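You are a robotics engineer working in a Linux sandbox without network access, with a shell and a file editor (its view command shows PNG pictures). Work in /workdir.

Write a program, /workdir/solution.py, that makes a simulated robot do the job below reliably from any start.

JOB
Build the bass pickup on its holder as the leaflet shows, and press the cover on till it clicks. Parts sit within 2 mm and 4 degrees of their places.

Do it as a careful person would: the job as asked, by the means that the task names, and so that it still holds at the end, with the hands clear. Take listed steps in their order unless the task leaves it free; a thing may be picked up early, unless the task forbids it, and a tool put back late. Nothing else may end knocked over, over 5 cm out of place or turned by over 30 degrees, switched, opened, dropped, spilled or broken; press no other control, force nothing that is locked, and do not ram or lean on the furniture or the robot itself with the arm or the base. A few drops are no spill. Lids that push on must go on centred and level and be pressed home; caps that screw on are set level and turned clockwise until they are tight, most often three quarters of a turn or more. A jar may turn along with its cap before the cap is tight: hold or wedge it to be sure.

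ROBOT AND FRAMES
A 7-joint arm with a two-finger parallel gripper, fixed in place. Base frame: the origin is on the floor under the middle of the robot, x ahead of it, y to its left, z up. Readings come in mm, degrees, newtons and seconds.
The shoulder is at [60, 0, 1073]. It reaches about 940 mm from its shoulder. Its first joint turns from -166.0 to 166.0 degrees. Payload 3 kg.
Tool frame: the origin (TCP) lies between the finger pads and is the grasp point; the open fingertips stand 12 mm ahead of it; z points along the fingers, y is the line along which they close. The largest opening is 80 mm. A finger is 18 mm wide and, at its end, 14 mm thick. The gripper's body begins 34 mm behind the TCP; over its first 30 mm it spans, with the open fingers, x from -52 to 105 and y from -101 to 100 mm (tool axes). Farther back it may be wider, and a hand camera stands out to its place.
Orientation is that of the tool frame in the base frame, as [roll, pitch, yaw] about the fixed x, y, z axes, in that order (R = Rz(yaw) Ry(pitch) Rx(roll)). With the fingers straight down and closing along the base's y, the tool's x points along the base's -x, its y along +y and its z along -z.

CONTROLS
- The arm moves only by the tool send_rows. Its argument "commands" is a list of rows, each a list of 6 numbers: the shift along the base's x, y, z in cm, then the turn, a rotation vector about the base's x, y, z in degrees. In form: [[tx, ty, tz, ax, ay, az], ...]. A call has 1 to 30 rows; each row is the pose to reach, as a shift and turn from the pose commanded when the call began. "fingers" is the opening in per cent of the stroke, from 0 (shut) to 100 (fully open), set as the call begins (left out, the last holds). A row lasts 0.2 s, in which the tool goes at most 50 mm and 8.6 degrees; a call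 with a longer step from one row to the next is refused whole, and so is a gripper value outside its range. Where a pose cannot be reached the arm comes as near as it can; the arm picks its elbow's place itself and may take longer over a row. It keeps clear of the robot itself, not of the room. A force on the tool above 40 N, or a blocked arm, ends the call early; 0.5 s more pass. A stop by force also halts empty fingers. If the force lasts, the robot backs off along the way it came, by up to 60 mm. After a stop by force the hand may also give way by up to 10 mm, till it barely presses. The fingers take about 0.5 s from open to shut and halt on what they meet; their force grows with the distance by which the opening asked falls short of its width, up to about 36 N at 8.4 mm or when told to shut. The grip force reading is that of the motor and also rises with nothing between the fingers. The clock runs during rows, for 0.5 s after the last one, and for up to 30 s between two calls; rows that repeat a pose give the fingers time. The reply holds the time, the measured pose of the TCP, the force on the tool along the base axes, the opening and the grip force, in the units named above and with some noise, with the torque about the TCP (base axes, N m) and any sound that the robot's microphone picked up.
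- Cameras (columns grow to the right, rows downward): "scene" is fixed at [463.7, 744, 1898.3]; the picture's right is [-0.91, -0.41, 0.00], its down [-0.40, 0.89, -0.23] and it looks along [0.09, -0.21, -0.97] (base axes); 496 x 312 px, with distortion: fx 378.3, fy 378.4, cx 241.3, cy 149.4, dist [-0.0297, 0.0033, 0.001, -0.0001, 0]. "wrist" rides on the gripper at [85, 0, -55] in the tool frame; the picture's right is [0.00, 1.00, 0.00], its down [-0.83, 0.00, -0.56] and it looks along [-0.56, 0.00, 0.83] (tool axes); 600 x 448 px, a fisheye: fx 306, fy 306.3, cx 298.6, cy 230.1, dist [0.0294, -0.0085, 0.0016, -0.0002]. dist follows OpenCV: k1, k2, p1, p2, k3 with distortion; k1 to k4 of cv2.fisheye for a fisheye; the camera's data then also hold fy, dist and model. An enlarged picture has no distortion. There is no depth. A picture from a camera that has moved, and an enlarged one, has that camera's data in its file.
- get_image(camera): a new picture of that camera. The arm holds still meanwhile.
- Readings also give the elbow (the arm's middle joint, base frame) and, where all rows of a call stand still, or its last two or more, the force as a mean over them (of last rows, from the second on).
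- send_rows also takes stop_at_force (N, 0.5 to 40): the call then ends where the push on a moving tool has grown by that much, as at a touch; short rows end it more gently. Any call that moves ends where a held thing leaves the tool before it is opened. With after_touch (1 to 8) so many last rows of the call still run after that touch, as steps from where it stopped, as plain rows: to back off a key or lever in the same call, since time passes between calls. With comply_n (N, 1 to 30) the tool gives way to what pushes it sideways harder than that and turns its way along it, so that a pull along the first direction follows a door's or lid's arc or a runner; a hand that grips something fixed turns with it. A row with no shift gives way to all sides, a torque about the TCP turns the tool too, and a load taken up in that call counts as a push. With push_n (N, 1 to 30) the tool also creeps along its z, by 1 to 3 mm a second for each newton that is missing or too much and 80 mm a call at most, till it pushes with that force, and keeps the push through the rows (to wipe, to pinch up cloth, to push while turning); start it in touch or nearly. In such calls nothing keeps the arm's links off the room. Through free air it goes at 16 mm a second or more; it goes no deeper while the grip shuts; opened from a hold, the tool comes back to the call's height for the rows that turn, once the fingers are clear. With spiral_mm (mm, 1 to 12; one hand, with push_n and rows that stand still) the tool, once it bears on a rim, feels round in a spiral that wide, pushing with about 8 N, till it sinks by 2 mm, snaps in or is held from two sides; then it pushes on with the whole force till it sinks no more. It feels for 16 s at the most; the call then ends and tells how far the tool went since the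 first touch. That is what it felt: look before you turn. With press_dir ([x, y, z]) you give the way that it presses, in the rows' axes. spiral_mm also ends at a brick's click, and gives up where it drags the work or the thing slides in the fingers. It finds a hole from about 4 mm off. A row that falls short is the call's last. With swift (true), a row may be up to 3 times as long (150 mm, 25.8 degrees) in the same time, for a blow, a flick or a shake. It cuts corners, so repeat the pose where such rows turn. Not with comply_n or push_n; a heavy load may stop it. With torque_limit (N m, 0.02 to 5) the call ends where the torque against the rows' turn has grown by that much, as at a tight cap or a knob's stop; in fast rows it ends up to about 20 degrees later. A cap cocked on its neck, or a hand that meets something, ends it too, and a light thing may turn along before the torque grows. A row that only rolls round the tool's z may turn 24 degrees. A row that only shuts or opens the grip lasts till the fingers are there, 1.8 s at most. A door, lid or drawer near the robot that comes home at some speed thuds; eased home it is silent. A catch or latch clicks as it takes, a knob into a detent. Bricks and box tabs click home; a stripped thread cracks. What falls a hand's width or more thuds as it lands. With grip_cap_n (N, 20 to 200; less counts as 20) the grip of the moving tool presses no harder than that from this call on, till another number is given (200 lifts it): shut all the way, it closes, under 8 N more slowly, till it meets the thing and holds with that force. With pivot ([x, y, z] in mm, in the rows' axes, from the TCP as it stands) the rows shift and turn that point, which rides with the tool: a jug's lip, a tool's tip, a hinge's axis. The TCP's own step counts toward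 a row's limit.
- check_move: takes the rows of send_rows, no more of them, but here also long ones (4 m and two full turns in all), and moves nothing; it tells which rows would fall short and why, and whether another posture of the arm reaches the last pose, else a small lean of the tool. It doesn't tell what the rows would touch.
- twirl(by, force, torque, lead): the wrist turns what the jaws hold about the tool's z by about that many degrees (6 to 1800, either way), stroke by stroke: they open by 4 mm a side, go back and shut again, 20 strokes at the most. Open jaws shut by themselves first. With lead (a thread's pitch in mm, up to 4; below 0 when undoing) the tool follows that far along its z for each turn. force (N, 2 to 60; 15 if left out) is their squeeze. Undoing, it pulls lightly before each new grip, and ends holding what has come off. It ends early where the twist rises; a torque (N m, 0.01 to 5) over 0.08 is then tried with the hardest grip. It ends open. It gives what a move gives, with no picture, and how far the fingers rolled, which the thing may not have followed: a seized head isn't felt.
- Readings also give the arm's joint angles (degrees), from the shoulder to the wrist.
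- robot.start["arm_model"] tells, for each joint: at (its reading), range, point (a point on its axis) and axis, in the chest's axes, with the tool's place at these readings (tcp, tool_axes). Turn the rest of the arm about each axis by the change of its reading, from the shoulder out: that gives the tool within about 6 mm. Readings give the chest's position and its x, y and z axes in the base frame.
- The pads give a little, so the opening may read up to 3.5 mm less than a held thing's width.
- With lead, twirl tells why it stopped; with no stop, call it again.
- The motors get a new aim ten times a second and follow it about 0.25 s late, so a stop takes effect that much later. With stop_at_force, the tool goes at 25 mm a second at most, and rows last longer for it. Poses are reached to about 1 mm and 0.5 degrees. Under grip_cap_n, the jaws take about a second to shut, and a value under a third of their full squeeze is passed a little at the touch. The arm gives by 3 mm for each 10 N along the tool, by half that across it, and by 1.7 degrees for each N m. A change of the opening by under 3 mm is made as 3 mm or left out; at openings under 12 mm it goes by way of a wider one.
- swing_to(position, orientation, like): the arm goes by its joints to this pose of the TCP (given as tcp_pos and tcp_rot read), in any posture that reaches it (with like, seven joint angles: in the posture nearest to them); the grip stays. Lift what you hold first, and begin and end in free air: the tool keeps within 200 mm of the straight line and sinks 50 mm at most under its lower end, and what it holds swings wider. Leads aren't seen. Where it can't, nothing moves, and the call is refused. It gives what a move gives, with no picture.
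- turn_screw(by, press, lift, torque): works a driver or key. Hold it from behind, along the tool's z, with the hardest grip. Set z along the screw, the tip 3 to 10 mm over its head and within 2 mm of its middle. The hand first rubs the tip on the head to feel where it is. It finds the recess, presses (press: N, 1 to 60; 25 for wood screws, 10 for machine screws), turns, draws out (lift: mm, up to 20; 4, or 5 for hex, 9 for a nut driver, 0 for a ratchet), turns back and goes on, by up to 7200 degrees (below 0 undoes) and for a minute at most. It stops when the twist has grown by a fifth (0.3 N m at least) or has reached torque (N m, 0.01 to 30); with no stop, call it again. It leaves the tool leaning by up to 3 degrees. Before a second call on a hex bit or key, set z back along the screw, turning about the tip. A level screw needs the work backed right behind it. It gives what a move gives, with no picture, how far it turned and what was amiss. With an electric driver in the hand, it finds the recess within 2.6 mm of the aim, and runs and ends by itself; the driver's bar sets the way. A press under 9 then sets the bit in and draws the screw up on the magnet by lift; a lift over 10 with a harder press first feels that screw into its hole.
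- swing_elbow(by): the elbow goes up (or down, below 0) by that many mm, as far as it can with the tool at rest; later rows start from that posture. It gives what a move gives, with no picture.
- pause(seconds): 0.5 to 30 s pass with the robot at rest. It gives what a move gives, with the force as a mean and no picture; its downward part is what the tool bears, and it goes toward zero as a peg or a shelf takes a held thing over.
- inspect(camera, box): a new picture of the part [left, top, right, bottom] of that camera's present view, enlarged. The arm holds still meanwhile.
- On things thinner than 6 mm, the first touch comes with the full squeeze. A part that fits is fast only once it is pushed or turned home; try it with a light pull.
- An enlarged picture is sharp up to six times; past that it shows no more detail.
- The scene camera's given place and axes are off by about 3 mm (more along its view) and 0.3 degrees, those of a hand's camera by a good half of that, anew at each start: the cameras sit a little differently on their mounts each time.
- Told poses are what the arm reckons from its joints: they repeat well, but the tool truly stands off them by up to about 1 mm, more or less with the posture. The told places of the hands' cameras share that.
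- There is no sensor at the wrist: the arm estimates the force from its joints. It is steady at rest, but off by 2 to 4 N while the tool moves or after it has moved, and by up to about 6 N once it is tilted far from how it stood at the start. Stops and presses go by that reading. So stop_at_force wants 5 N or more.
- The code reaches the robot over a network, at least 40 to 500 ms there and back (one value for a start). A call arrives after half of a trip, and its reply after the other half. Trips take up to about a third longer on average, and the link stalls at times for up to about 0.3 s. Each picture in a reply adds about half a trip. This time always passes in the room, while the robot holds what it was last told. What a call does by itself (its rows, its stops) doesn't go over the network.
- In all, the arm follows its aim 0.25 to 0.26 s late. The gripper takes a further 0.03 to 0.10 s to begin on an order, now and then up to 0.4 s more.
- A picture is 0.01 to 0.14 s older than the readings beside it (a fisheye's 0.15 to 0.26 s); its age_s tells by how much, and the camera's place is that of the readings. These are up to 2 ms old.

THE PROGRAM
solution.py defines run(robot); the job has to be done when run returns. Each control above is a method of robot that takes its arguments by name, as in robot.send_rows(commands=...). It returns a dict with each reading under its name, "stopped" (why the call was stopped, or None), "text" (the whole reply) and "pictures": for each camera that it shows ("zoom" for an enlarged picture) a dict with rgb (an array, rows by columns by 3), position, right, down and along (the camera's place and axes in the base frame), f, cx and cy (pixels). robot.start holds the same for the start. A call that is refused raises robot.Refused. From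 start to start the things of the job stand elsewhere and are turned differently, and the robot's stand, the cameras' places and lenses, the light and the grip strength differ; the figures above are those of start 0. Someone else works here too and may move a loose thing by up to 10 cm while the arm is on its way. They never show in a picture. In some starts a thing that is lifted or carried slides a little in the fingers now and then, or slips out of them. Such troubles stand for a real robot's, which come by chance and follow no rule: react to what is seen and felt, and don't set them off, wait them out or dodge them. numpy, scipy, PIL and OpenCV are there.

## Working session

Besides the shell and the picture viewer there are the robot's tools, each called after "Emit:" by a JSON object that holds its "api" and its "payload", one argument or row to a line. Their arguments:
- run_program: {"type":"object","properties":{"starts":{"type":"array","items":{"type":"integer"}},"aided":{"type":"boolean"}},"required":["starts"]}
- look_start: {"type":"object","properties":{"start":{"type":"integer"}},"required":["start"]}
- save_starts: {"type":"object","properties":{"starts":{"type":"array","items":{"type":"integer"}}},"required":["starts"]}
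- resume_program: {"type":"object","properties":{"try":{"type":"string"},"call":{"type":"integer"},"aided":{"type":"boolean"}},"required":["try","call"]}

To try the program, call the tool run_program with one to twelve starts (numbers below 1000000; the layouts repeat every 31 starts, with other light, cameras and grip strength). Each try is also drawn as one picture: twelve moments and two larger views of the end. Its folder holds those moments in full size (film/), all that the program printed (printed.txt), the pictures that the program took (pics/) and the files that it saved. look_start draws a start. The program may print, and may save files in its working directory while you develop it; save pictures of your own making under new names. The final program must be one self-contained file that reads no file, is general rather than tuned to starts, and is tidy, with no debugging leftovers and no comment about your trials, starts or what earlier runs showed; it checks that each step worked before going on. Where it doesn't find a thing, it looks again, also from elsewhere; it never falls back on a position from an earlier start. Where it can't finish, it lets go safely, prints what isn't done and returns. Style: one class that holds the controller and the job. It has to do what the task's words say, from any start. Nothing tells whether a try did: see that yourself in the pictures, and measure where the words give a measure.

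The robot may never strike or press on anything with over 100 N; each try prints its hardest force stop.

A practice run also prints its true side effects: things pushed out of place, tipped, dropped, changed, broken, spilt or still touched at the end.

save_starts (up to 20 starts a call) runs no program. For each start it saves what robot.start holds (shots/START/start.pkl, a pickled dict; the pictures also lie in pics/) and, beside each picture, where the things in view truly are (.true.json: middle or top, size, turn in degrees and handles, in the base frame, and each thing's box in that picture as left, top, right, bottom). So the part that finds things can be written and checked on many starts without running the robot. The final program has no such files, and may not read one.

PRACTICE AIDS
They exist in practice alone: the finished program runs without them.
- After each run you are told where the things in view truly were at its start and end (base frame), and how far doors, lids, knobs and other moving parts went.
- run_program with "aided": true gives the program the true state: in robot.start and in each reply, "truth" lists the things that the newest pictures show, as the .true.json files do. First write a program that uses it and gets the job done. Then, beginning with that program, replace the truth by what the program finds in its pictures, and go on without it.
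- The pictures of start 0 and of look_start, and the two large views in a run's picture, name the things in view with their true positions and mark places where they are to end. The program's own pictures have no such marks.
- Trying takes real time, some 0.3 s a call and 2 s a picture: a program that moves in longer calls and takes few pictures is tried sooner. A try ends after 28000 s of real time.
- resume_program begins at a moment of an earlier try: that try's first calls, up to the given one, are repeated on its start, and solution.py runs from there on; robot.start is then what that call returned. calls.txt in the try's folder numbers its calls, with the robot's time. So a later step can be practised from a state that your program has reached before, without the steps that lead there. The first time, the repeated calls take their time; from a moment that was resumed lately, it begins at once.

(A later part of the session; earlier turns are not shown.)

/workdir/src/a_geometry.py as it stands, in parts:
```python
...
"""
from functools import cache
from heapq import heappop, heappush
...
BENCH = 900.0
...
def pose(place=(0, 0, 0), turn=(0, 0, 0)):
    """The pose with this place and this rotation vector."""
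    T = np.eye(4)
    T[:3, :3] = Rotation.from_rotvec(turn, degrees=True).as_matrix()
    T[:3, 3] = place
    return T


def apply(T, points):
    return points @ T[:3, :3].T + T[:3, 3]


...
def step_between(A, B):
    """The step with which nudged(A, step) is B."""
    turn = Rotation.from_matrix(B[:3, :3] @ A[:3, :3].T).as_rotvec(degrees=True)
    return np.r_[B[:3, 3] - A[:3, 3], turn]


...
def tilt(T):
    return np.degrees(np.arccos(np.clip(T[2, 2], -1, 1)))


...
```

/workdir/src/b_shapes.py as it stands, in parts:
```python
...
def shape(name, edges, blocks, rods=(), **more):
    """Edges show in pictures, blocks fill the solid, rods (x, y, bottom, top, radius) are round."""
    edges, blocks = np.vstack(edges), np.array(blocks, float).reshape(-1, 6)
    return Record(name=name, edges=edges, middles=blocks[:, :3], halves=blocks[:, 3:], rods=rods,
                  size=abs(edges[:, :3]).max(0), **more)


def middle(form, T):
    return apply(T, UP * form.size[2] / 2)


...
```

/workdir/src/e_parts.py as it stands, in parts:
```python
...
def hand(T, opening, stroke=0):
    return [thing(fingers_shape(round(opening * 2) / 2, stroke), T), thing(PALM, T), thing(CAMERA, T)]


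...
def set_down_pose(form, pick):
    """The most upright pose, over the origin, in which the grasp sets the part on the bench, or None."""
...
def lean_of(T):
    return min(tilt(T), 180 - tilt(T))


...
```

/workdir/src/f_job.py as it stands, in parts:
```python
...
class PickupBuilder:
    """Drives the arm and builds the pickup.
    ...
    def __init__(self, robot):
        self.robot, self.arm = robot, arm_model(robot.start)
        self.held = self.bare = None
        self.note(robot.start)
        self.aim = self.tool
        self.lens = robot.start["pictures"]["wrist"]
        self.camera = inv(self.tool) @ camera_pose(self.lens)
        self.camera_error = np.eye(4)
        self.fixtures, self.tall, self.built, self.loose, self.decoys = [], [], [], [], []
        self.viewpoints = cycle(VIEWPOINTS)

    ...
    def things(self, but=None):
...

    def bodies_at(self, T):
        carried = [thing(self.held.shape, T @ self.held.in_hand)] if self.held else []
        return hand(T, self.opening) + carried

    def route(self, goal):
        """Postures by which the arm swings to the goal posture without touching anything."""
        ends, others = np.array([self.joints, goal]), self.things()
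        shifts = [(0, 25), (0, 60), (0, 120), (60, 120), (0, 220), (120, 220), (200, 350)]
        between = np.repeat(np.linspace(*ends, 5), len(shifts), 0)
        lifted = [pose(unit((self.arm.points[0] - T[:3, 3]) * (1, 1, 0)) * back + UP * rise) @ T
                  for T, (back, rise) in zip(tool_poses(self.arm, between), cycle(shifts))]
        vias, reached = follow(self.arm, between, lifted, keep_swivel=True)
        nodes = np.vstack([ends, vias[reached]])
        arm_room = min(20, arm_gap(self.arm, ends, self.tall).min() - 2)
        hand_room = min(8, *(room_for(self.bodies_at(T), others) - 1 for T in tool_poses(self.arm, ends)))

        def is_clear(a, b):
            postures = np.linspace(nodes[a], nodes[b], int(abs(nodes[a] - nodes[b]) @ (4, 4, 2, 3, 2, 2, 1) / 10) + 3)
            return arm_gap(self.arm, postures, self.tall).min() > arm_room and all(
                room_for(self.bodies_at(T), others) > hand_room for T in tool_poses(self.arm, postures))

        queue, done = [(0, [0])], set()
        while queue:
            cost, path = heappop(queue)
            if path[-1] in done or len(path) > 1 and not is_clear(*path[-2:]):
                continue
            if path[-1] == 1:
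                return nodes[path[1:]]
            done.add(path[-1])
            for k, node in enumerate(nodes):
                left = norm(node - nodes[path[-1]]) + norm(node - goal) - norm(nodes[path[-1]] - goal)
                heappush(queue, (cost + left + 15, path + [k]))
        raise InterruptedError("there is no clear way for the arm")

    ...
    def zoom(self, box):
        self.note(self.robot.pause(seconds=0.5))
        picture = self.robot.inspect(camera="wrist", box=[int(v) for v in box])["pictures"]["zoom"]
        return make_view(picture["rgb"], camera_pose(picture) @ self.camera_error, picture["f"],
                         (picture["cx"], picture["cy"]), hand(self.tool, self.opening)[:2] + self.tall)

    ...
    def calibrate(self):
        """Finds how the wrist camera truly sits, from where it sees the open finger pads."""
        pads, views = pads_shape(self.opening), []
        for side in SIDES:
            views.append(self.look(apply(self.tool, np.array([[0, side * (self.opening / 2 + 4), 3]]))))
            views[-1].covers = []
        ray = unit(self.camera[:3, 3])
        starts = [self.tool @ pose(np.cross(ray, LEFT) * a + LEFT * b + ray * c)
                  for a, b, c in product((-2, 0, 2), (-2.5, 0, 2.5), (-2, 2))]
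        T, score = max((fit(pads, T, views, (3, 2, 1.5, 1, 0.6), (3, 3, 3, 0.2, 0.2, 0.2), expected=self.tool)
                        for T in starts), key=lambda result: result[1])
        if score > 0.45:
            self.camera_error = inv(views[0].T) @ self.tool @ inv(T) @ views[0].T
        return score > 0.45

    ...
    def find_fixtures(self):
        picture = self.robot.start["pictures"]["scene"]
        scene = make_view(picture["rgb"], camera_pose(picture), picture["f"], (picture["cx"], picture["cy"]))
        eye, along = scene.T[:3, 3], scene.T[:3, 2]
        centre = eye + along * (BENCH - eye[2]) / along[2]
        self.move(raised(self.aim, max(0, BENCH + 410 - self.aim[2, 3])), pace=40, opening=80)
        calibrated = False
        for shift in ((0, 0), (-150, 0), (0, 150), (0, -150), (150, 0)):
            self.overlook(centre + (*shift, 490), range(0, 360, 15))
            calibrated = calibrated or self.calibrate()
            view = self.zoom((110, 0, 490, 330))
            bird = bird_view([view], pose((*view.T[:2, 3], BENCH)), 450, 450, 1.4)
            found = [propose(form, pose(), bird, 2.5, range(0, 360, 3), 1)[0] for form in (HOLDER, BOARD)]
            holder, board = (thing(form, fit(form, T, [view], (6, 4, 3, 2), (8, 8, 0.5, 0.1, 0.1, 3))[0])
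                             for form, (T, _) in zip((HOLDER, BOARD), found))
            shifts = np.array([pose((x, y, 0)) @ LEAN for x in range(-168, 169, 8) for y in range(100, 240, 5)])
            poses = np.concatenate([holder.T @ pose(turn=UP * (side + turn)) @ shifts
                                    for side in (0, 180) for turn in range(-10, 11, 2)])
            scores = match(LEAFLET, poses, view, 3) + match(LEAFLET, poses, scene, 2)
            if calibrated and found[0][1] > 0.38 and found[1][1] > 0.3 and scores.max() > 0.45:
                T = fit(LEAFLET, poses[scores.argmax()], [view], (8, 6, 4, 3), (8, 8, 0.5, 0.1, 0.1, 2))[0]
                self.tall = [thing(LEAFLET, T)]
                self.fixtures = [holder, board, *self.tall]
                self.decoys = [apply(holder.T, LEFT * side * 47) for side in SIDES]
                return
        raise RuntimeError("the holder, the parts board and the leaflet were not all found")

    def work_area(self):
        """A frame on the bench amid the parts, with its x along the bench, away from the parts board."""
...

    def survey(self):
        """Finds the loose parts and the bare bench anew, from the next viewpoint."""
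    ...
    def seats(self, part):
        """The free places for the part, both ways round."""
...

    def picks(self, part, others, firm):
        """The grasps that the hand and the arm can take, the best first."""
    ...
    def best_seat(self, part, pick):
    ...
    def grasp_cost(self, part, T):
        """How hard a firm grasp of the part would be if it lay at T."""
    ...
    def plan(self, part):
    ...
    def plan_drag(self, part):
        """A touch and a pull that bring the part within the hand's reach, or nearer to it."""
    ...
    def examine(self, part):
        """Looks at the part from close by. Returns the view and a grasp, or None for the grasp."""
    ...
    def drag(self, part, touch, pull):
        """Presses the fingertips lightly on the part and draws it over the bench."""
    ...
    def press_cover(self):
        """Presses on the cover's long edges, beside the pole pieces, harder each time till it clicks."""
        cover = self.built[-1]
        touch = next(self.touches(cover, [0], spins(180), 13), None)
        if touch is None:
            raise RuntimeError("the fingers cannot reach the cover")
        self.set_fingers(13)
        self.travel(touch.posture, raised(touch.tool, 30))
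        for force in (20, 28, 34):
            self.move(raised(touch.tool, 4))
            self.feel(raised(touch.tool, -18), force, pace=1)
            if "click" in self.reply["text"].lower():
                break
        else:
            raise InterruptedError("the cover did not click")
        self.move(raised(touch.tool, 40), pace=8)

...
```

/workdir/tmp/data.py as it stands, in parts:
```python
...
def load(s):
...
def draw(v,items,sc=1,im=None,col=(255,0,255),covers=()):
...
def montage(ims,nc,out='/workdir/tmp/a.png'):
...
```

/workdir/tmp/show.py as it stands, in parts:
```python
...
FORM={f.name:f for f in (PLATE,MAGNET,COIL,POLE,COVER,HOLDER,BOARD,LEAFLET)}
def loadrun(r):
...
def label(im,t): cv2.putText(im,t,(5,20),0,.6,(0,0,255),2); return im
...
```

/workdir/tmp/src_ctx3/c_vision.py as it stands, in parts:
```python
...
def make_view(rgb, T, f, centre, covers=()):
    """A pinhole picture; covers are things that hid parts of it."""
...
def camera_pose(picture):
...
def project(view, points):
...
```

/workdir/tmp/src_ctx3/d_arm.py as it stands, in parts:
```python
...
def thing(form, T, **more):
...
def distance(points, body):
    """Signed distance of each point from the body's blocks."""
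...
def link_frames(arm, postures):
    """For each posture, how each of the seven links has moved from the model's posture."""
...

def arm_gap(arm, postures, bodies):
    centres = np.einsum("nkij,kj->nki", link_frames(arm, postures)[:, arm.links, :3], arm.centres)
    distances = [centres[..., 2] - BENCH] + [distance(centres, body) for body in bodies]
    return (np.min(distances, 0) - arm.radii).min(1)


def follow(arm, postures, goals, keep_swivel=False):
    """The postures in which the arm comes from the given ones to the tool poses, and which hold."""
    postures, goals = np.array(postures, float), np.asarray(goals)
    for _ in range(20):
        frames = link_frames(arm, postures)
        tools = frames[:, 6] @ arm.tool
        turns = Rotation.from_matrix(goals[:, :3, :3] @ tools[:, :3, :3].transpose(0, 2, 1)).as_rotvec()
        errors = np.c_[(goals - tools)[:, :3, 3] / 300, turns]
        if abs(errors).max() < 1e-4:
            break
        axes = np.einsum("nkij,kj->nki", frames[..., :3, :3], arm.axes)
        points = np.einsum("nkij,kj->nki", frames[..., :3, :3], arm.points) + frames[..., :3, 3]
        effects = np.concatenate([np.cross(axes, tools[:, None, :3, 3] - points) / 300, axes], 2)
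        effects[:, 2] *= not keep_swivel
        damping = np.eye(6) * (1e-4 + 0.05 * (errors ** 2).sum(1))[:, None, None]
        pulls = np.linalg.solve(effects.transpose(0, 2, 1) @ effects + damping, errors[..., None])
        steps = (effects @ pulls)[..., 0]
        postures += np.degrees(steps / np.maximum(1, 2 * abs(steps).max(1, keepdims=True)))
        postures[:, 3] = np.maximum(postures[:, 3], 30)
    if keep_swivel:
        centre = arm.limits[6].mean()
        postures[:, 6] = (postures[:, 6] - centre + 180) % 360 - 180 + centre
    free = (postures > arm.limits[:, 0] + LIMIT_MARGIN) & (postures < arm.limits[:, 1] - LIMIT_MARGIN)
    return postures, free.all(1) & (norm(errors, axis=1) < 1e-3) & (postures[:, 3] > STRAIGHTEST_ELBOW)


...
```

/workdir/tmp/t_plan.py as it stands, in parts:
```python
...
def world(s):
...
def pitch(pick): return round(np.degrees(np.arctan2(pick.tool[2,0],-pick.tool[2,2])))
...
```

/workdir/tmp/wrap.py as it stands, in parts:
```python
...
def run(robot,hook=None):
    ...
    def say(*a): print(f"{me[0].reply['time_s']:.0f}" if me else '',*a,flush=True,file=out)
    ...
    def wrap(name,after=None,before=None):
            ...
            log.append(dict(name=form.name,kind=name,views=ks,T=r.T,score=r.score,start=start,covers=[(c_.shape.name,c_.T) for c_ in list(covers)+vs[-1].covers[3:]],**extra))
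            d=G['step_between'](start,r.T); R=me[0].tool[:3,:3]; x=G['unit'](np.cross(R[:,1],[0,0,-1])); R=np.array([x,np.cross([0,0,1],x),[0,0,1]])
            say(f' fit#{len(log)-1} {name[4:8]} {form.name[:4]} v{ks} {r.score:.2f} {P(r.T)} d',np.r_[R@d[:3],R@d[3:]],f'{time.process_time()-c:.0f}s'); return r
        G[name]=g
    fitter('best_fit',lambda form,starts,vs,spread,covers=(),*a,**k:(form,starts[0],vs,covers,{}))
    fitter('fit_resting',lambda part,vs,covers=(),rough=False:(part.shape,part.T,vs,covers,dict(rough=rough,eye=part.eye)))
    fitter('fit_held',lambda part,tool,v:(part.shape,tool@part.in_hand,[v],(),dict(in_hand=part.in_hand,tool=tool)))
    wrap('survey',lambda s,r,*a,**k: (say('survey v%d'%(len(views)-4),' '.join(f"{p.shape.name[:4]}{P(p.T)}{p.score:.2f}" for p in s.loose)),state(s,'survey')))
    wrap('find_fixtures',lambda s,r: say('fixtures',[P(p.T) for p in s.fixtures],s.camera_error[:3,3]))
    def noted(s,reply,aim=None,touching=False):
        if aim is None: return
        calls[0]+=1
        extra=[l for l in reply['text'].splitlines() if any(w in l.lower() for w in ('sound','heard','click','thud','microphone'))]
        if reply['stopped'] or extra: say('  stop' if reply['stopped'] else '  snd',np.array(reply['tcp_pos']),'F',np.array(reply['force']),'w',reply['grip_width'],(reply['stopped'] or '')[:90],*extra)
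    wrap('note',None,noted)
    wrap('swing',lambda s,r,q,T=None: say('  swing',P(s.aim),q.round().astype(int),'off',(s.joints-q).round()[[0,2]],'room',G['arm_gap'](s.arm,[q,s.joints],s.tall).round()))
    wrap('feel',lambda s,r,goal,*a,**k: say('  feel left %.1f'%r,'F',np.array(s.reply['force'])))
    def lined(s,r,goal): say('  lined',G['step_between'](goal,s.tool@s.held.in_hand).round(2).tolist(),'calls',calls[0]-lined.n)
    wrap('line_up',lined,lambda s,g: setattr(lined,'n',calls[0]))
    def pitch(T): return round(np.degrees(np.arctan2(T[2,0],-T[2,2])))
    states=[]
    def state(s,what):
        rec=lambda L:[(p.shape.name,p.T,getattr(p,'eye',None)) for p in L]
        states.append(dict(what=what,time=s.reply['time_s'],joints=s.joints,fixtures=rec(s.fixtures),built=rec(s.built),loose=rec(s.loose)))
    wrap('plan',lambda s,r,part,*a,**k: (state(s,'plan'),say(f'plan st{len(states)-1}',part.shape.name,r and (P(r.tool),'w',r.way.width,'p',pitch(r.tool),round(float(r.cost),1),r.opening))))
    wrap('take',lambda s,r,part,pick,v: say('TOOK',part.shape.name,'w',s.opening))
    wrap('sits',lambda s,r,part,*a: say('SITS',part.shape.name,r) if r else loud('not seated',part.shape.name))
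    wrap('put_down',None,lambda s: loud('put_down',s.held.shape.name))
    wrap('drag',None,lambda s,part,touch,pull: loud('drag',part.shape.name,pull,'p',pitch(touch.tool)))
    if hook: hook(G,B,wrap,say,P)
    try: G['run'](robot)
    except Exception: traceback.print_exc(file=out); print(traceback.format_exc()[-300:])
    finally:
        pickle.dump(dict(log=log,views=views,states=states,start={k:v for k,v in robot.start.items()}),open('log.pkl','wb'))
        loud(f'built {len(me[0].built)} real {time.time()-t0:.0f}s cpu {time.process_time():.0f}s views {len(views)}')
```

View /workdir/runs/017_start11/film.png

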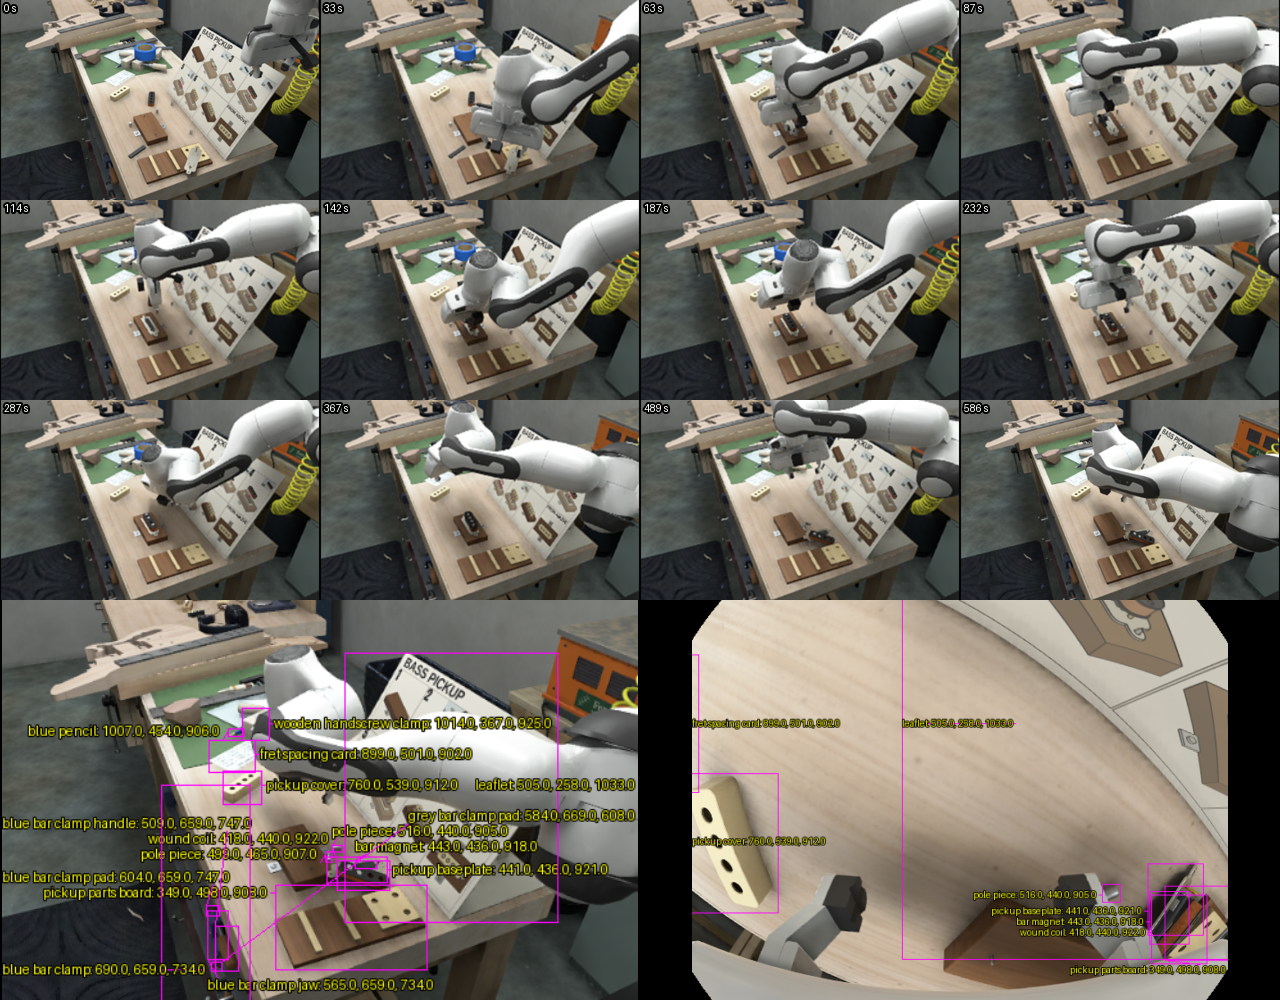

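View /workdir/tmp/a.png

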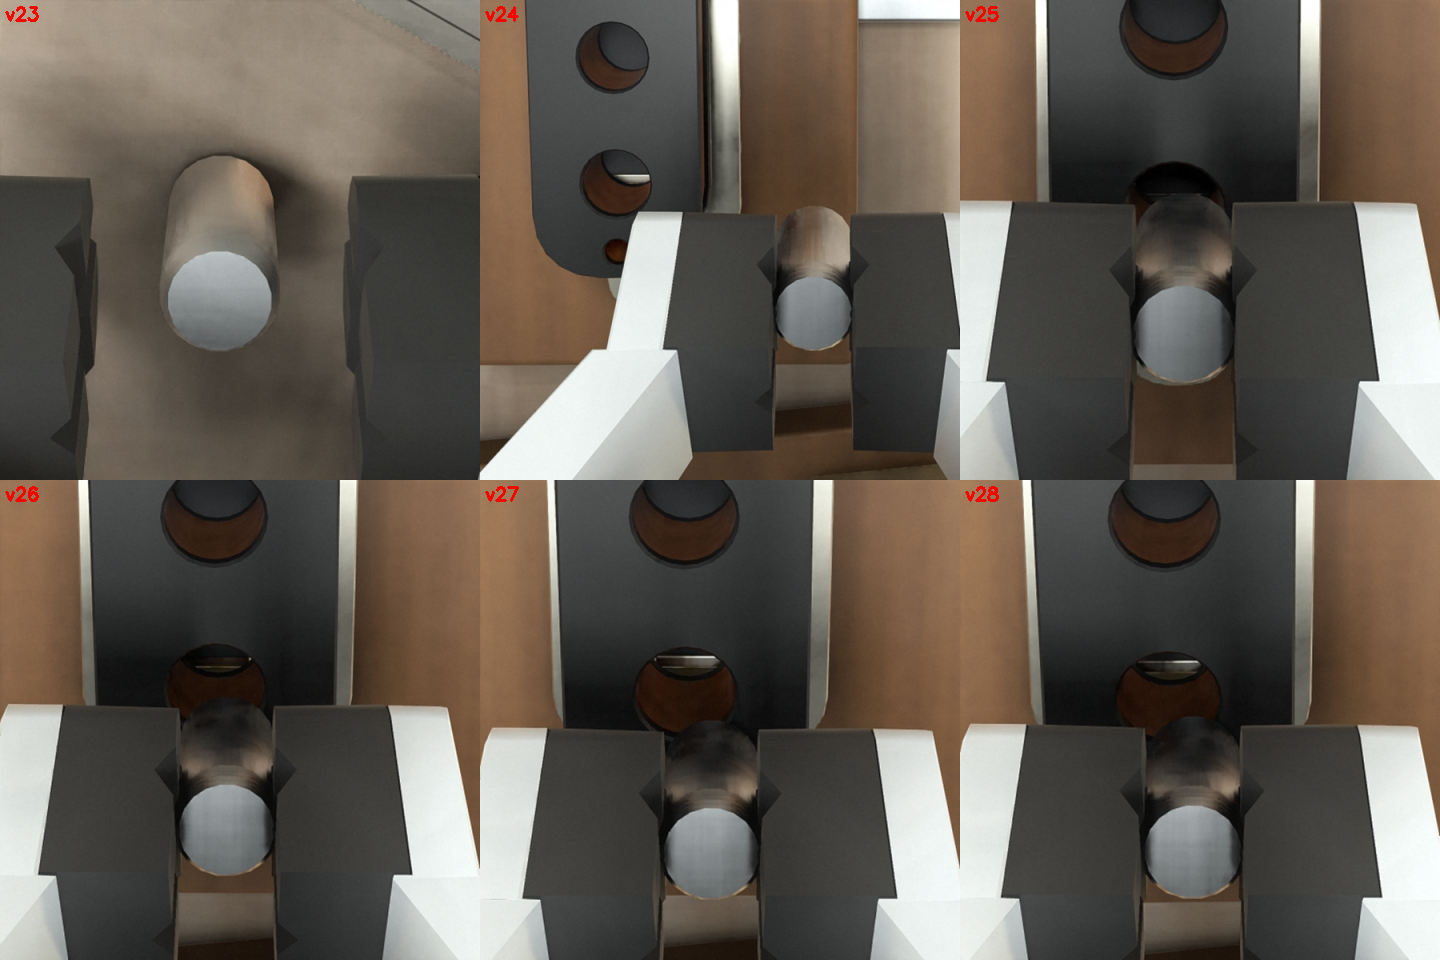

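```bash
cd /workdir/tmp && cat > t1.py <<'EOF'
from show import *
np.set_printoptions(precision=2,suppress=True)
ims=[]
for r,ks in (('017_start3',(22,23,25)),('017_start21',(22,44,46))):
    d,view=loadrun(r)
    for k in ks:
        f=d['log'][k]; v=view(f['views'][-1]); form=FORM[f['name']]
        im=draw(v,[(form,f['start'])],2,None,(0,255,0)); im=draw(v,[(form,f['T'])],2,im)
        c=(project(v,middle(form,f['start']))*2).astype(int); c=np.clip(c,250,950)
        ims.append(label(np.ascontiguousarray(im[c[1]-250:c[1]+250,c[0]-250:c[0]+250]),f'{k} {f["score"]:.2f}'))
        print(k,(inv(v.tool)@f['start'])[:3,3],(inv(v.tool)@f['T'])[:3,3],(inv(v.tool)@v.T)[:3,3])
montage(ims,3)
EOF
python t1.py
```

```text
22 [-11.37   0.01  25.32] [-11.55   0.08  25.49] [ 86.96   0.74 -54.5 ]
23 [-10.22   0.    23.59] [-11.22  -0.04  22.07] [ 86.81   1.96 -54.59]
25 [-10.22   0.    23.59] [-6.11 -0.1  23.38] [ 86.81   1.56 -54.81]
22 [-10.23  -0.18  25.24] [-10.8   -0.38  25.8 ] [ 81.62   0.32 -52.37]
44 [-10.25   0.    23.11] [-11.12   0.38  25.33] [ 82.63   1.36 -52.07]
46 [-11.12   0.38  25.33] [-10.42   0.3   24.78] [ 82.67   0.96 -51.99]
```

View /workdir/tmp/a.png

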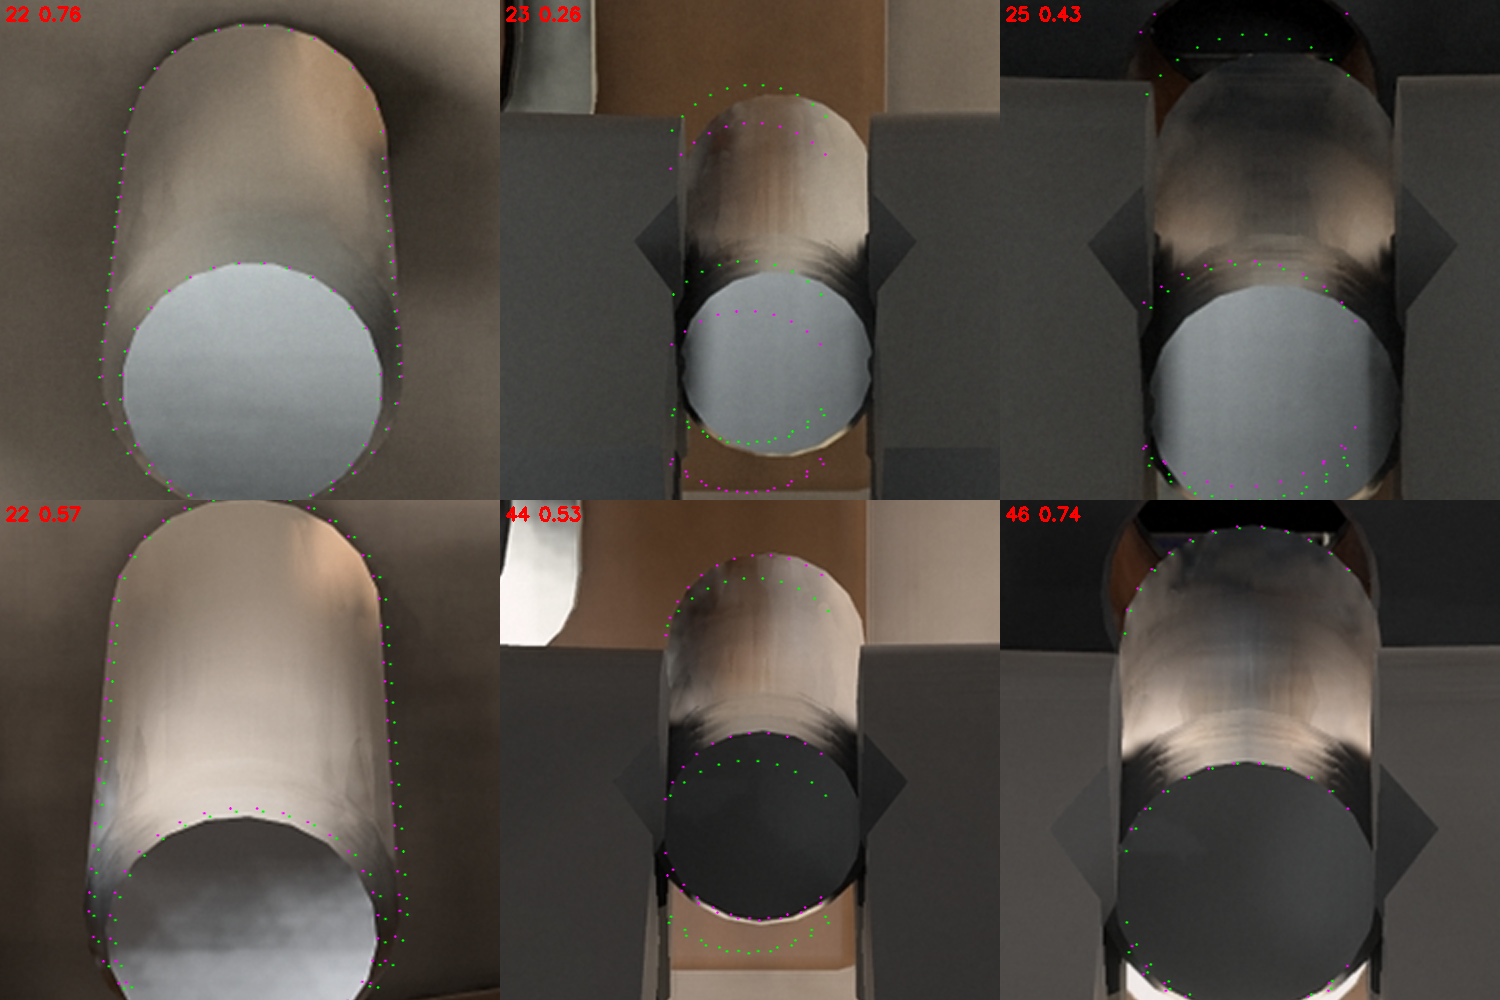

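```bash
cd /workdir/tmp && cat > t1.py <<'EOF'
from show import *
np.set_printoptions(precision=2,suppress=True,linewidth=200)
for r in ('017_start21',):
    d,view=loadrun(r); M=inv(d['views'][3]['tool'])@d['views'][3]['T']
    for k,v in enumerate(d['views'][:34]):
        t2=v['T']@inv(M); s=step_between(np.eye(4),inv(v['tool'])@t2)
        if k>2: print(k,v['opening'],s)
EOF
python t1.py; ls ../runs/017_start21/pics | head -5; cat ../runs/017_start21/pics/$(ls ../runs/017_start21/pics | grep json | sed -n 25p) | head -c 900
```

```text
3 80.0 [ 0.  0.  0. -0.  0.  0.]
4 80.0 [ 0.  0.  0. -0.  0.  0.]
5 80.0 [ 0.09  0.03  0.03 -0.    0.    0.  ]
6 80.0 [ 0.09  0.03  0.03  0.   -0.   -0.  ]
7 80.0 [-1.75  0.3  -0.24 -0.03  0.07 -0.08]
8 27.3 [-2.07  0.   -0.39 -0.02  0.06 -0.04]
9 15.8 [-1.12  0.73 -0.3  -0.07  0.09 -0.1 ]
10 15.8 [-0.97  0.92 -0.09 -0.06  0.08 -0.09]
11 80.0 [-1.16  0.61 -0.1  -0.09  0.07 -0.07]
12 80.0 [-0.03  0.25  0.19 -0.06  0.08 -0.03]
13 22.0 [-0.13  0.19  0.28 -0.06  0.1  -0.03]
14 11.5 [-0.96  0.57 -0.13 -0.05  0.08 -0.01]
15 11.5 [-1.17  0.66 -0.43 -0.01  0.08 -0.09]
16 79.7 [-0.7   0.68 -0.11 -0.04  0.02 -0.02]
17 79.7 [ 0.13  0.05 -0.02 -0.01  0.04 -0.01]
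18 35.0 [ 0.01 -0.52  0.28 -0.03  0.06 -0.02]
19 24.2 [-1.29  1.03 -0.03 -0.08  0.01 -0.03]
20 24.2 [-0.92  0.67  0.11 -0.1   0.11 -0.04]
21 80.0 [-0.83  0.71 -0.24 -0.04  0.06 -0.02]
22 80.0 [-1.85 -0.06 -0.5  -0.09  0.06 -0.07]
23 19.8 [-2.   -0.06 -0.48 -0.02  0.03 -0.1 ]
24 8.1 [-1.05  0.93 -0.05 -0.04  0.02 -0.03]
25 8.1 [-1.12  0.89 -0.06 -0.04  0.04  0.  ]
26 80.0 [-0.6   0.82 -0.22 -0.02  0.02 -0.04]
27 80.0 [-1.6   0.42 -0.29 -0.01  0.06 -0.09]
28 20.1 [-1.71  0.25 -0.61 -0.04  0.02 -0.1 ]
29 7.8 [-0.96  0.93 -0.11 -0.02  0.08 -0.11]
30 7.8 [-0.77  0.93 -0.08 -0.06  0.03 -0.05]
31 80.0 [-0.85  1.05 -0.15 -0.01  0.07 -0.06]
32 80.0 [-0.25  0.52  0.18 -0.05  0.04 -0.1 ]
33 20.1 [ 0.03  0.35  0.25 -0.09  0.08 -0.01]
000_scene.json
000_scene.png
000_wrist.json
000_wrist.png
004_zoom.json
{"position": [399.3, 357.3, 1045.8], "right": [-0.985, 0.1727, 0.0025], "down": [0.1679, 0.9544, 0.247], "along": [0.0403, 0.2437, -0.969], "f": 1651.9, "cx": 657.4, "cy": 6.1, "age_s": 0.242}
```

```bash
cd /workdir/tmp && cat > t1.py <<'EOF'
from show import *
np.set_printoptions(precision=2,suppress=True,linewidth=200)
for r in ('017_start21','017_start3','017_start17','017_start11'):
    d,view=loadrun(r); J=[json.load(open(f)) for f in sorted(glob.glob(f'/workdir/runs/{r}/pics/*zoom.json'))]
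    V=d['views'][:len(J)]; A=np.vstack([np.c_[v['tool'][:3,:3],np.eye(3)] for v in V]); b=np.concatenate([np.array(j['position'])-v['tool'][:3,3] for j,v in zip(J,V)])
    x=np.linalg.lstsq(A,b,rcond=None)[0]; res=(A@x-b).reshape(-1,3); print(r,len(J),len(d['views']),x,'rms',res.std(0),'max',abs(res).max(0))
    Rs=[Rotation.from_matrix(v['tool'][:3,:3].T@camera_pose(j)[:3,:3]) for j,v in zip(J,V)]; e=np.array([(Rs[0].inv()*R).as_rotvec(degrees=True) for R in Rs]); print('  rot',e.std(0),abs(e).max(0), Rs[0].as_euler('xyz',degrees=True))
    s=d['start']; B=PickupBuilder(Record(start=s)); print('  start',B.camera[:3,3],Rotation.from_matrix(B.camera[:3,:3]).as_euler('xyz',degrees=True), 'calibrated',(inv(V[3]['tool'])@V[3]['T'])[:3,3], 'told there',(inv(V[3]['tool'])@camera_pose(J[3]))[:3,3])
    if r=='017_start21': print(res[::3].T)
EOF
python t1.py
```

```text
017_start21 47 47 [ 84.99  -0.   -54.74   0.02   0.99   0.4 ] rms [0.15 0.13 0.12] max [0.38 0.29 0.31]
  rot [0.03 0.04 0.03] [0.09 0.1  0.11] [-34.17  -0.07  89.99]
  start [ 85.1   1.  -54.7] [-34.2    0.01  90.01] calibrated [ 83.65   0.54 -51.84] told there [ 86.1    0.28 -54.86]
[[ 0.01  0.    0.   -0.18  0.01 -0.34  0.22  0.08 -0.    0.14  0.17  0.02 -0.02 -0.08  0.05 -0.16]
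 [ 0.03 -0.05 -0.15  0.18 -0.03  0.2  -0.04  0.06 -0.14  0.07 -0.1  -0.09  0.13 -0.11 -0.15  0.27]
 [-0.1  -0.09 -0.09 -0.13  0.01 -0.18  0.1  -0.09  0.2   0.22  0.04 -0.09 -0.09  0.05 -0.2   0.1 ]]
017_start3 100 100 [ 85.07  -0.   -54.94   0.61  -0.69   0.15] rms [0.14 0.14 0.15] max [0.38 0.41 0.41]
  rot [0.05 0.06 0.04] [0.12 0.18 0.09] [-34.24  -0.02  90.14]
  start [ 84.3   -0.6  -54.95] [-34.16  -0.01  90.12] calibrated [ 85.61   1.4  -55.02] told there [ 84.37   0.53 -55.28]
017_start17 64 64 [ 85.1   -0.07 -55.17  -0.8   -0.54  -0.07] rms [0.17 0.2  0.15] max [0.52 0.45 0.47]
  rot [0.09 0.08 0.04] [0.22 0.15 0.13] [-34.17  -0.02  89.97]
  start [ 85.6  -0.7 -55.3] [-34.06   0.03  89.94] calibrated [ 81.13  -0.06 -53.79] told there [ 83.95  -0.05 -55.43]
017_start11 72 72 [ 85.16  -0.01 -55.15  -0.99  -0.17  -0.07] rms [0.14 0.15 0.16] max [0.53 0.36 0.33]
  rot [0.07 0.06 0.04] [0.24 0.13 0.13] [-34.11   0.05  90.05]
  start [ 86.1   -0.15 -55.1 ] [-34.25  -0.    89.97] calibrated [ 87.48  -1.94 -56.46] told there [ 85.1   -1.11 -55.01]
```

```bash
cd /workdir && python - <<'EOF'
p='src/f_job.py'; s=open(p).read()
s=s.replace("        self.camera_error = np.eye(4)\n","")
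s=s.replace('''make_view(picture["rgb"], camera_pose(picture) @ self.camera_error, picture["f"],
                         (picture["cx"], picture["cy"]), hand(self.tool, self.opening)[:2] + self.tall)''','''make_view(picture["rgb"], self.tool @ self.camera, picture["f"], (picture["cx"], picture["cy"]),
                         hand(self.tool, self.opening)[:2] + self.fixtures[2:])''')
s=s.replace("self.camera_error = inv(views[0].T) @ self.tool @ inv(T) @ views[0].T","self.camera = inv(T) @ self.tool @ self.camera")
s=s.replace('''                self.tall = [thing(LEAFLET, T)]
                self.fixtures = [holder, board, *self.tall]
''','''                self.fixtures = [holder, board, thing(LEAFLET, T)]
''')
s=s.replace("self.fixtures, self.tall, self.built, self.loose, self.decoys = [], [], [], [], []","self.fixtures, self.built, self.loose, self.decoys = [], [], [], []")
import re
s=re.sub(r"arm_gap\(self\.arm, ([^()]*?), self\.tall\)",r"self.arm_room(\1)",s)
s=s.replace("arm_room = min(20,","arm_margin = min(20,").replace("> arm_room and","> arm_margin and").replace("hand_room","hand_margin")
s=s.replace('''    def bodies_at(self, T):''','''    def arm_room(self, postures):
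        return arm_gap(self.arm, postures, self.things())

    def bodies_at(self, T):''')
s=s.replace('''if "click" in self.reply["text"].lower():''','''if re.search("heard:.*(snap|click)", self.reply["text"]):''')
s=s.replace("for force in (20, 28, 34):","for force in (27, 34, 34):")
assert 'self.tall' not in s
open(p,'w').write(s)
p='src/a_geometry.py'; s=open(p).read()
s=s.replace("from functools","import re\nfrom functools")
open(p,'w').write(s)
p='src/d_arm.py'; s=open(p).read()
a=s.index('def arm_gap');b=s.index('def follow')
s=s[:a]+'''def arm_gap(arm, postures, bodies, enough=50):
    """For each posture, the arm's least distance from the bench and the bodies, told up to enough."""
    centres = np.einsum("nkij,kj->nki", link_frames(arm, postures)[:, arm.links, :3], arm.centres)
    distances = centres[..., 2] - BENCH
    for body in bodies:
        near = norm(centres - body.T[:3, 3], axis=2) < norm(body.shape.size) + arm.radii + enough
        distances[near] = np.minimum(distances[near], distance(centres[near], body))
    return np.minimum((distances - arm.radii).min(1), enough)


'''+s[b:]
open(p,'w').write(s)
p='tmp/wrap.py'; s=open(p).read()
s=s.replace(",s.camera_error[:3,3]",",s.camera[:3,3]").replace("G['arm_gap'](s.arm,[q,s.joints],s.tall)","s.arm_room([q,s.joints])").replace("'sound','heard','click','thud','microphone'","'heard',").replace("(reply['stopped'] or '')[:90]","(reply['stopped'] or '')[11:].split(';')[0][:70]")
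s=s.replace("    if hook: hook","""    def sent(s,r,steps,*a,**k):
        room=s.arm_room(s.joints)[0]
        if room<30 or G['norm'](G['step_between'](s.aim,s.tool)[:3])>3: say('   sent',np.array(steps[-1],float)[:3],'err',G['step_between'](s.aim,s.tool)[:3],'q',s.joints.round().astype(int),'room %.0f'%room,'F',np.array(s.reply['force']))
    wrap('send',sent)
    if hook: hook""")
open(p,'w').write(s)
EOF
cat > solution.py <<'EOF'
import sys; sys.path.insert(0,'/workdir/tmp')
import wrap
def hook(G,B,wr,say,P):
    def build(s):
        np=G['np']; s.find_fixtures(); s.survey()
        far=max([p for p in s.loose if p.shape.name in('cover','coil')],key=lambda p:s.grasp_cost(p,p.T))
        s.built=[]; s.plan=lambda p:None
        for k in range(2):
            s.examine(far); mv=s.plan_drag(far)
            if not mv: break
            T0=far.T.copy(); s.drag(far,*mv); s.survey(); far=[p for p in s.loose if p.shape is far.shape][0]
            G['print']('moved',G['step_between'](T0,far.T),'cost',s.grasp_cost(far,far.T))
            if s.grasp_cost(far,far.T)<5: break
    B.build=build
def run(robot): wrap.run(robot,hook)
EOF
cd tmp; sed -i 's/B.tall=\[thing(LEAFLET,F\[s\]\[.leaflet.\])\]; /B.tall=[thing(LEAFLET,F[s]["leaflet"])]; /' t_plan.py; timeout 500 python t_plan.py 0 6 11 12 14 19 25 27 29 4
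```

```text
0 |coi drag90 p0 c1.6 n3 19s
6 |coi drag130 p20 c1.8 n1 |pol p44 c6.7 n21 |cov drag90 p44 c5.4 n1 |cov drag25 p20 c1.5 n1 |cov drag25 p20 c1.3 n1 |cov drag25 p20 c1.3 n1 32s
11 |cov drag130 p44 c4.6 n2 16s
12 |cov drag130 p36 c3.3 n2 17s
14 |cov drag130 p36 c2.7 n3 16s
19 |mag move w64 lean0 p36 c7.3 n32 |coi drag25 p44 c6.3 n3 |coi drag25 p50 c3.9 n1 |coi drag25 p44 c8.2 n1 |coi drag55 p28 c10.1 n3 26s
25 |mag move w12.5 lean0 p20 c1.4 n11 |coi drag130 p44 c9.1 n3 15s
27 |mag move w64 lean0 p20 c0.7 n11 |coi drag90 p36 c2.1 n2 |pol NONE |cov NONE 20s
29 |cov drag90 p20 c1.8 n2 15s
4 |coi p28 c6.3 n32 |pol p10 c4.9 n11 15s
```

Emit:
{"api": "run_program", "payload": {
  "starts": [11,7]
}}

```text
start 11: the program ran to its end; ended at 116 s after 58 calls; force stops 0; side effects: none; picture: runs/018_start11/film.png
truly, at the start (base frame, mm): pickup baseplate middle [326.0, 449.0, 925.0], turned 136.0 degrees; bar magnet middle [434.0, 588.0, 903.0], turned -68.0 degrees; wound coil middle [680.0, 437.0, 907.0], turned -26.0 degrees; pole piece middle [442.0, 390.0, 909.0], turned 17.0 degrees; pole piece middle [593.0, 450.0, 909.0], turned 142.0 degrees; pole piece middle [614.0, 377.0, 909.0], turned 112.0 degrees; pole piece middle [558.0, 568.0, 909.0], turned 124.0 degrees; pickup cover middle [759.0, 543.0, 912.0], turned 119.0 degrees; leaflet middle [505.0, 258.0, 1033.0], turned 180.0 degrees; pickup parts board middle [350.0, 499.0, 908.0], turned 178.0 degrees
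truly, at the end (base frame, mm): pickup baseplate middle [326.0, 449.0, 925.0], turned 136.0 degrees; bar magnet middle [434.0, 588.0, 903.0], turned -68.0 degrees; wound coil middle [680.0, 437.0, 907.0], turned -26.0 degrees; pole piece middle [442.0, 390.0, 909.0], turned 17.0 degrees; pole piece middle [593.0, 450.0, 909.0], turned 142.0 degrees; pole piece middle [614.0, 377.0, 909.0], turned 112.0 degrees; pole piece middle [558.0, 568.0, 909.0], turned 124.0 degrees; pickup cover middle [662.0, 525.0, 912.0], turned 118.0 degrees; leaflet middle [505.0, 258.0, 1033.0], turned 180.0 degrees; outer handscrew handle middle [895.0, 323.0, 926.0], turned to -0.0 degrees (shut 0.0, open 360.0)
truly, parts that move: outer handscrew handle turns from 0 (shut) to 360 (open) degrees: -0 at the start, -0 to -0 on the way, -0 at the end; blue bar clamp pad slides from 0 (shut) to 25 (open) mm: -0 at the start, -0 to -0 on the way, -0 at the end; handscrew jaw turns from -12 (shut) to 38 (open) degrees: -0 at the start, -0 to -0 on the way, -0 at the end; blue bar clamp jaw slides from 0 (shut) to 420 (open) mm: 0 at the start, 0 to 0 on the way, 0 at the end; blue bar clamp handle turns from 0 (shut) to 360 (open) degrees: -0 at the start, -0 to -0 on the way, -0 at the end
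40 drag cover [-127.2  -27.     0. ] p 44
71 moved [-73.  -13.8   1.2  -0.   -0.   -1.5] cost 12
79 drag cover [-53.8 -11.4   0. ] p 28
116 moved [-22.8  -4.9   1.5   0.1  -0.1  -0. ] cost 12
116 built 0 real 132s cpu 31s views 17

start 7: the program ran to its end; ended at 63 s after 38 calls; force stops 0; side effects: none; picture: runs/018_start7/film.png
truly, at the start (base frame, mm): pickup baseplate middle [649.0, 469.0, 922.0], turned 80.0 degrees; bar magnet middle [407.0, 533.0, 903.0], turned -123.0 degrees; wound coil middle [626.0, 453.0, 907.0], turned -132.0 degrees; pole piece middle [291.0, 438.0, 918.0], turned -19.0 degrees; pole piece middle [548.0, 563.0, 909.0], turned 162.0 degrees; pole piece middle [395.0, 331.0, 909.0], turned 3.0 degrees; pickup cover middle [500.0, 360.0, 912.0], turned 167.0 degrees; leaflet middle [455.0, 208.0, 1033.0], turned 180.0 degrees
truly, at the end (base frame, mm): pickup baseplate middle [649.0, 469.0, 922.0], turned 80.0 degrees; bar magnet middle [407.0, 533.0, 903.0], turned -123.0 degrees; wound coil middle [626.0, 453.0, 907.0], turned -132.0 degrees; pole piece middle [291.0, 438.0, 918.0], turned -19.0 degrees; pole piece middle [548.0, 563.0, 909.0], turned 162.0 degrees; pole piece middle [419.0, 351.0, 909.0], turned -175.0 degrees; pole piece middle [395.0, 331.0, 909.0], turned 3.0 degrees; pickup cover middle [527.0, 374.0, 912.0], turned 166.0 degrees; pickup parts board middle [308.0, 453.0, 908.0], turned 174.0 degrees; leaflet middle [455.0, 208.0, 1033.0], turned 180.0 degrees
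truly, parts that move: outer handscrew handle turns from 0 (shut) to 360 (open) degrees: -0 at the start, -0 to -0 on the way, -0 at the end; handscrew jaw turns from -12 (shut) to 38 (open) degrees: -0 at the start, -0 to -0 on the way, -0 at the end; blue bar clamp pad slides from 0 (shut) to 25 (open) mm: -0 at the start, -0 to -0 on the way, -0 at the end; blue bar clamp jaw slides from 0 (shut) to 420 (open) mm: 0 at the start, 0 to 0 on the way, 0 at the end; blue bar clamp handle turns from 0 (shut) to 360 (open) degrees: -0 at the start, -0 to -0 on the way, -0 at the end
30 drag cover [50.2 22.4  0. ] p 0
62 moved [25.2 15.7  1.  -0.   0.  -0.9] cost 1.23249217456785
62 built 0 real 81s cpu 21s views 12
```

```bash
cd /workdir && sed -n '/drag/,$p' runs/018_start11/log.txt | cut -c1-190 | grep -v survey; sed -n '/drag/,$p' runs/018_start7/log.txt | cut -c1-190| grep -v survey
```

```text
40 !! drag cover [-127.2  -27.     0. ] p 44
50   swing [748.9 556.4 966.9 h19.6 t136.0] [  75   85  -78   57   79   39 -181] off [-1.  5.] room [27. 25.]
51    sent [  0.   0. -22.] err [-0.6 -0.1 -0.1] q [  74   83  -72   57   74   35 -179] room 19 F [-0.1  0.   0. ]
51   stop [748.4 556.4 938.2] F [ 0.7 -0.8  0.5] w 3.8 row 6: the force on the tool changed by as much as was asked
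53    sent [  0.   0. -12.] err [0. 0. 0.] q [  74   83  -71   57   73   34 -179] room 17 F [ 0.7 -0.8  0.5]
53   feel left 5.3 F [ 0.7 -0.8  0.5]
54    sent [ 0.  0. -2.] err [0.  0.  1.9] q [  74   83  -71   57   73   34 -179] room 17 F [ 1.  -0.9  2.9]
66   swing [390.6 410.2 1267.1 h75.1 t160.0] [ 122  -37  -55  112  -29   71 -182] off [-2.  1.] room [50. 50.]
71 !! moved [-73.  -13.8   1.2  -0.   -0.   -1.5] cost 12
78   swing [638.8 489.1 1028.8 h40.0 t160.0] [  40   30    0   89    0   41 -180] off [ 1. -1.] room [50. 50.]
79  fit#1 rest cove v[12] 0.59 [685.7 529.4 898.5 h118.0 t0.0] d [ 0.   0.1 -1.5 -0.   0.  -0. ] 1s
79 !! drag cover [-53.8 -11.4   0. ] p 28
90   swing [680.4 476.8 967.4 h23.5 t162.4] [  59   43  -28   81   22   44 -177] off [-3.  4.] room [50. 50.]
92   swing [687.7 530.1 966.6 h18.1 t152.0] [  77   61  -55   73   47   42 -176] off [-2.  4.] room [50. 47.]
94   stop [687.7 530.4 938.3] F [-1.  -0.4  0.5] w 3.4 row 6: the force on the tool changed by as much as was asked
96   feel left 5.7 F [-1.  -0.4  0.5]
111   swing [633.9 419.1 1267.1 h105.2 t160.0] [ 40  35 -20  44  31  98 105] off [-0.  0.] room [50. 50.]
116 !! moved [-22.8  -4.9   1.5   0.1  -0.1  -0. ] cost 12
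116 !! built 0 real 132s cpu 31s views 17
30 !! drag cover [50.2 22.4  0. ] p 0
42   swing [536.8 343.5 1015.4 h-167.9 t169.9] [ 42  14  -9 107  10  66  17] off [-1.  1.] room [50. 50.]
44   swing [501.0 359.8 964.4 h-132.5 t180.0] [ 39  11   0 121   0  48  -8] off [-1.  0.] room [50. 50.]
45   stop [501.5 359.6 935.6] F [ 0.4  1.  -0.8] w 2.7 row 6: the force on the tool changed by as much as was asked
47   feel left 5.2 F [ 0.4  1.  -0.8]
56   swing [368.1 520.2 1267.4 h-75.0 t160.0] [ 65  26   0  51 -14 117 -45] off [-1.  2.] room [50. 50.]
62 !! moved [25.2 15.7  1.  -0.   0.  -0.9] cost 1.23249217456785
62 !! built 0 real 81s cpu 21s views 12
```

```bash
cd /workdir/tmp && cat > t2.py <<'EOF'
from t_plan import *
np.set_printoptions(precision=0,suppress=True,linewidth=200)
def built(B,n):
    for form in ORDER[:n]:
        p=[p for p in B.loose if p.shape is form][0]; p.T=B.seats(p)[0]; B.built.append(p); B.loose=[x for x in B.loose if x is not p]
def rel(B,T): return apply(inv(B.work_area()@pose(AHEAD*-30)),T[:3,3])
for s in (1,8,16,20,27):
    B=world(s); built(B,3); print(s,'leaflet',rel(B,B.fixtures[2].T),'shoulder',rel(B,pose(B.arm.points[0])))
    for p in [p for p in B.loose if p.shape is POLE]:
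        if B.plan(p): continue
        P=list(B.picks(p,B.things(but=p),False)); P0=list(B.picks(p,[],False)); S=[(pitch(k),set_down_pose(POLE,k)) for k in P]
        print('  pole',rel(B,p.T),'tilt %.0f'%tilt(p.T),'picks',len(P),len(P0),sorted(set(a for a,b in S)),'down',[(a,round(lean_of(b))) for a,b in S if b is not None][:8],'gap %.1f'%gap(p,B.things(but=p)))
B=world(28); built(B,1); p=[p for p in B.loose if p.shape is MAGNET][0]; P=list(B.picks(p,B.fixtures,False)); print('28',[(pitch(k),k.way.width,set_down_pose(MAGNET,k) is not None) for k in P])
B=world(6); built(B,7); p=B.loose[0]; p.T=B.work_area()@pose((90,0,0)); P=list(B.picks(p,B.things(but=p),True)); print('6',[(pitch(k),bool(B.best_seat(p,k))) for k in P][:40])
EOF
python t2.py
```

```text
1 leaflet [  29. -145.   -0.] shoulder [-423. -471.  173.]
  pole [ 24. -43.  -0.] tilt 0 picks 0 529 [] down [] gap 2.1
8 leaflet [  -9. -155.    0.] shoulder [-409. -565.  173.]
  pole [-92. -22.   5.] tilt 90 picks 29 100 [-28, -20, -10, 0, 10, 20, 28, 36] down [(-28, 8), (-28, 10)] gap 3.4
16 leaflet [   1. -145.   -0.] shoulder [-305. -563.  173.]
  pole [-29.  42.  -0.] tilt 0 picks 0 515 [] down [] gap 1.3
20 leaflet [ -10. -155.   -0.] shoulder [-457. -510.  173.]
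  pole [-81. -69.   5.] tilt 90 picks 31 100 [-28, -20, -10, 0, 10, 20, 28, 36] down [] gap 4.5
27 leaflet [ -12. -158.    0.] shoulder [-459. -512.  173.]
  pole [-120.   79.    5.] tilt 90 picks 22 85 [-28, -20, -10, 0, 10, 20, 28, 36, 44] down [] gap 0.3
28 [(10, 64, False), (-10, 64, False), (10, 64, False), (-10, 64, False)]
6 [(20, True), (28, True), (20, True), (10, True), (10, True), (10, True), (20, True), (28, True), (36, True), (10, True), (28, True), (0, True), (-10, True), (-10, True), (-10, True), (36, True), (0, True), (20, True), (0, True), (0, True), (-10, True), (0, True), (10, True), (0, True), (-10, True), (44, True)]
```

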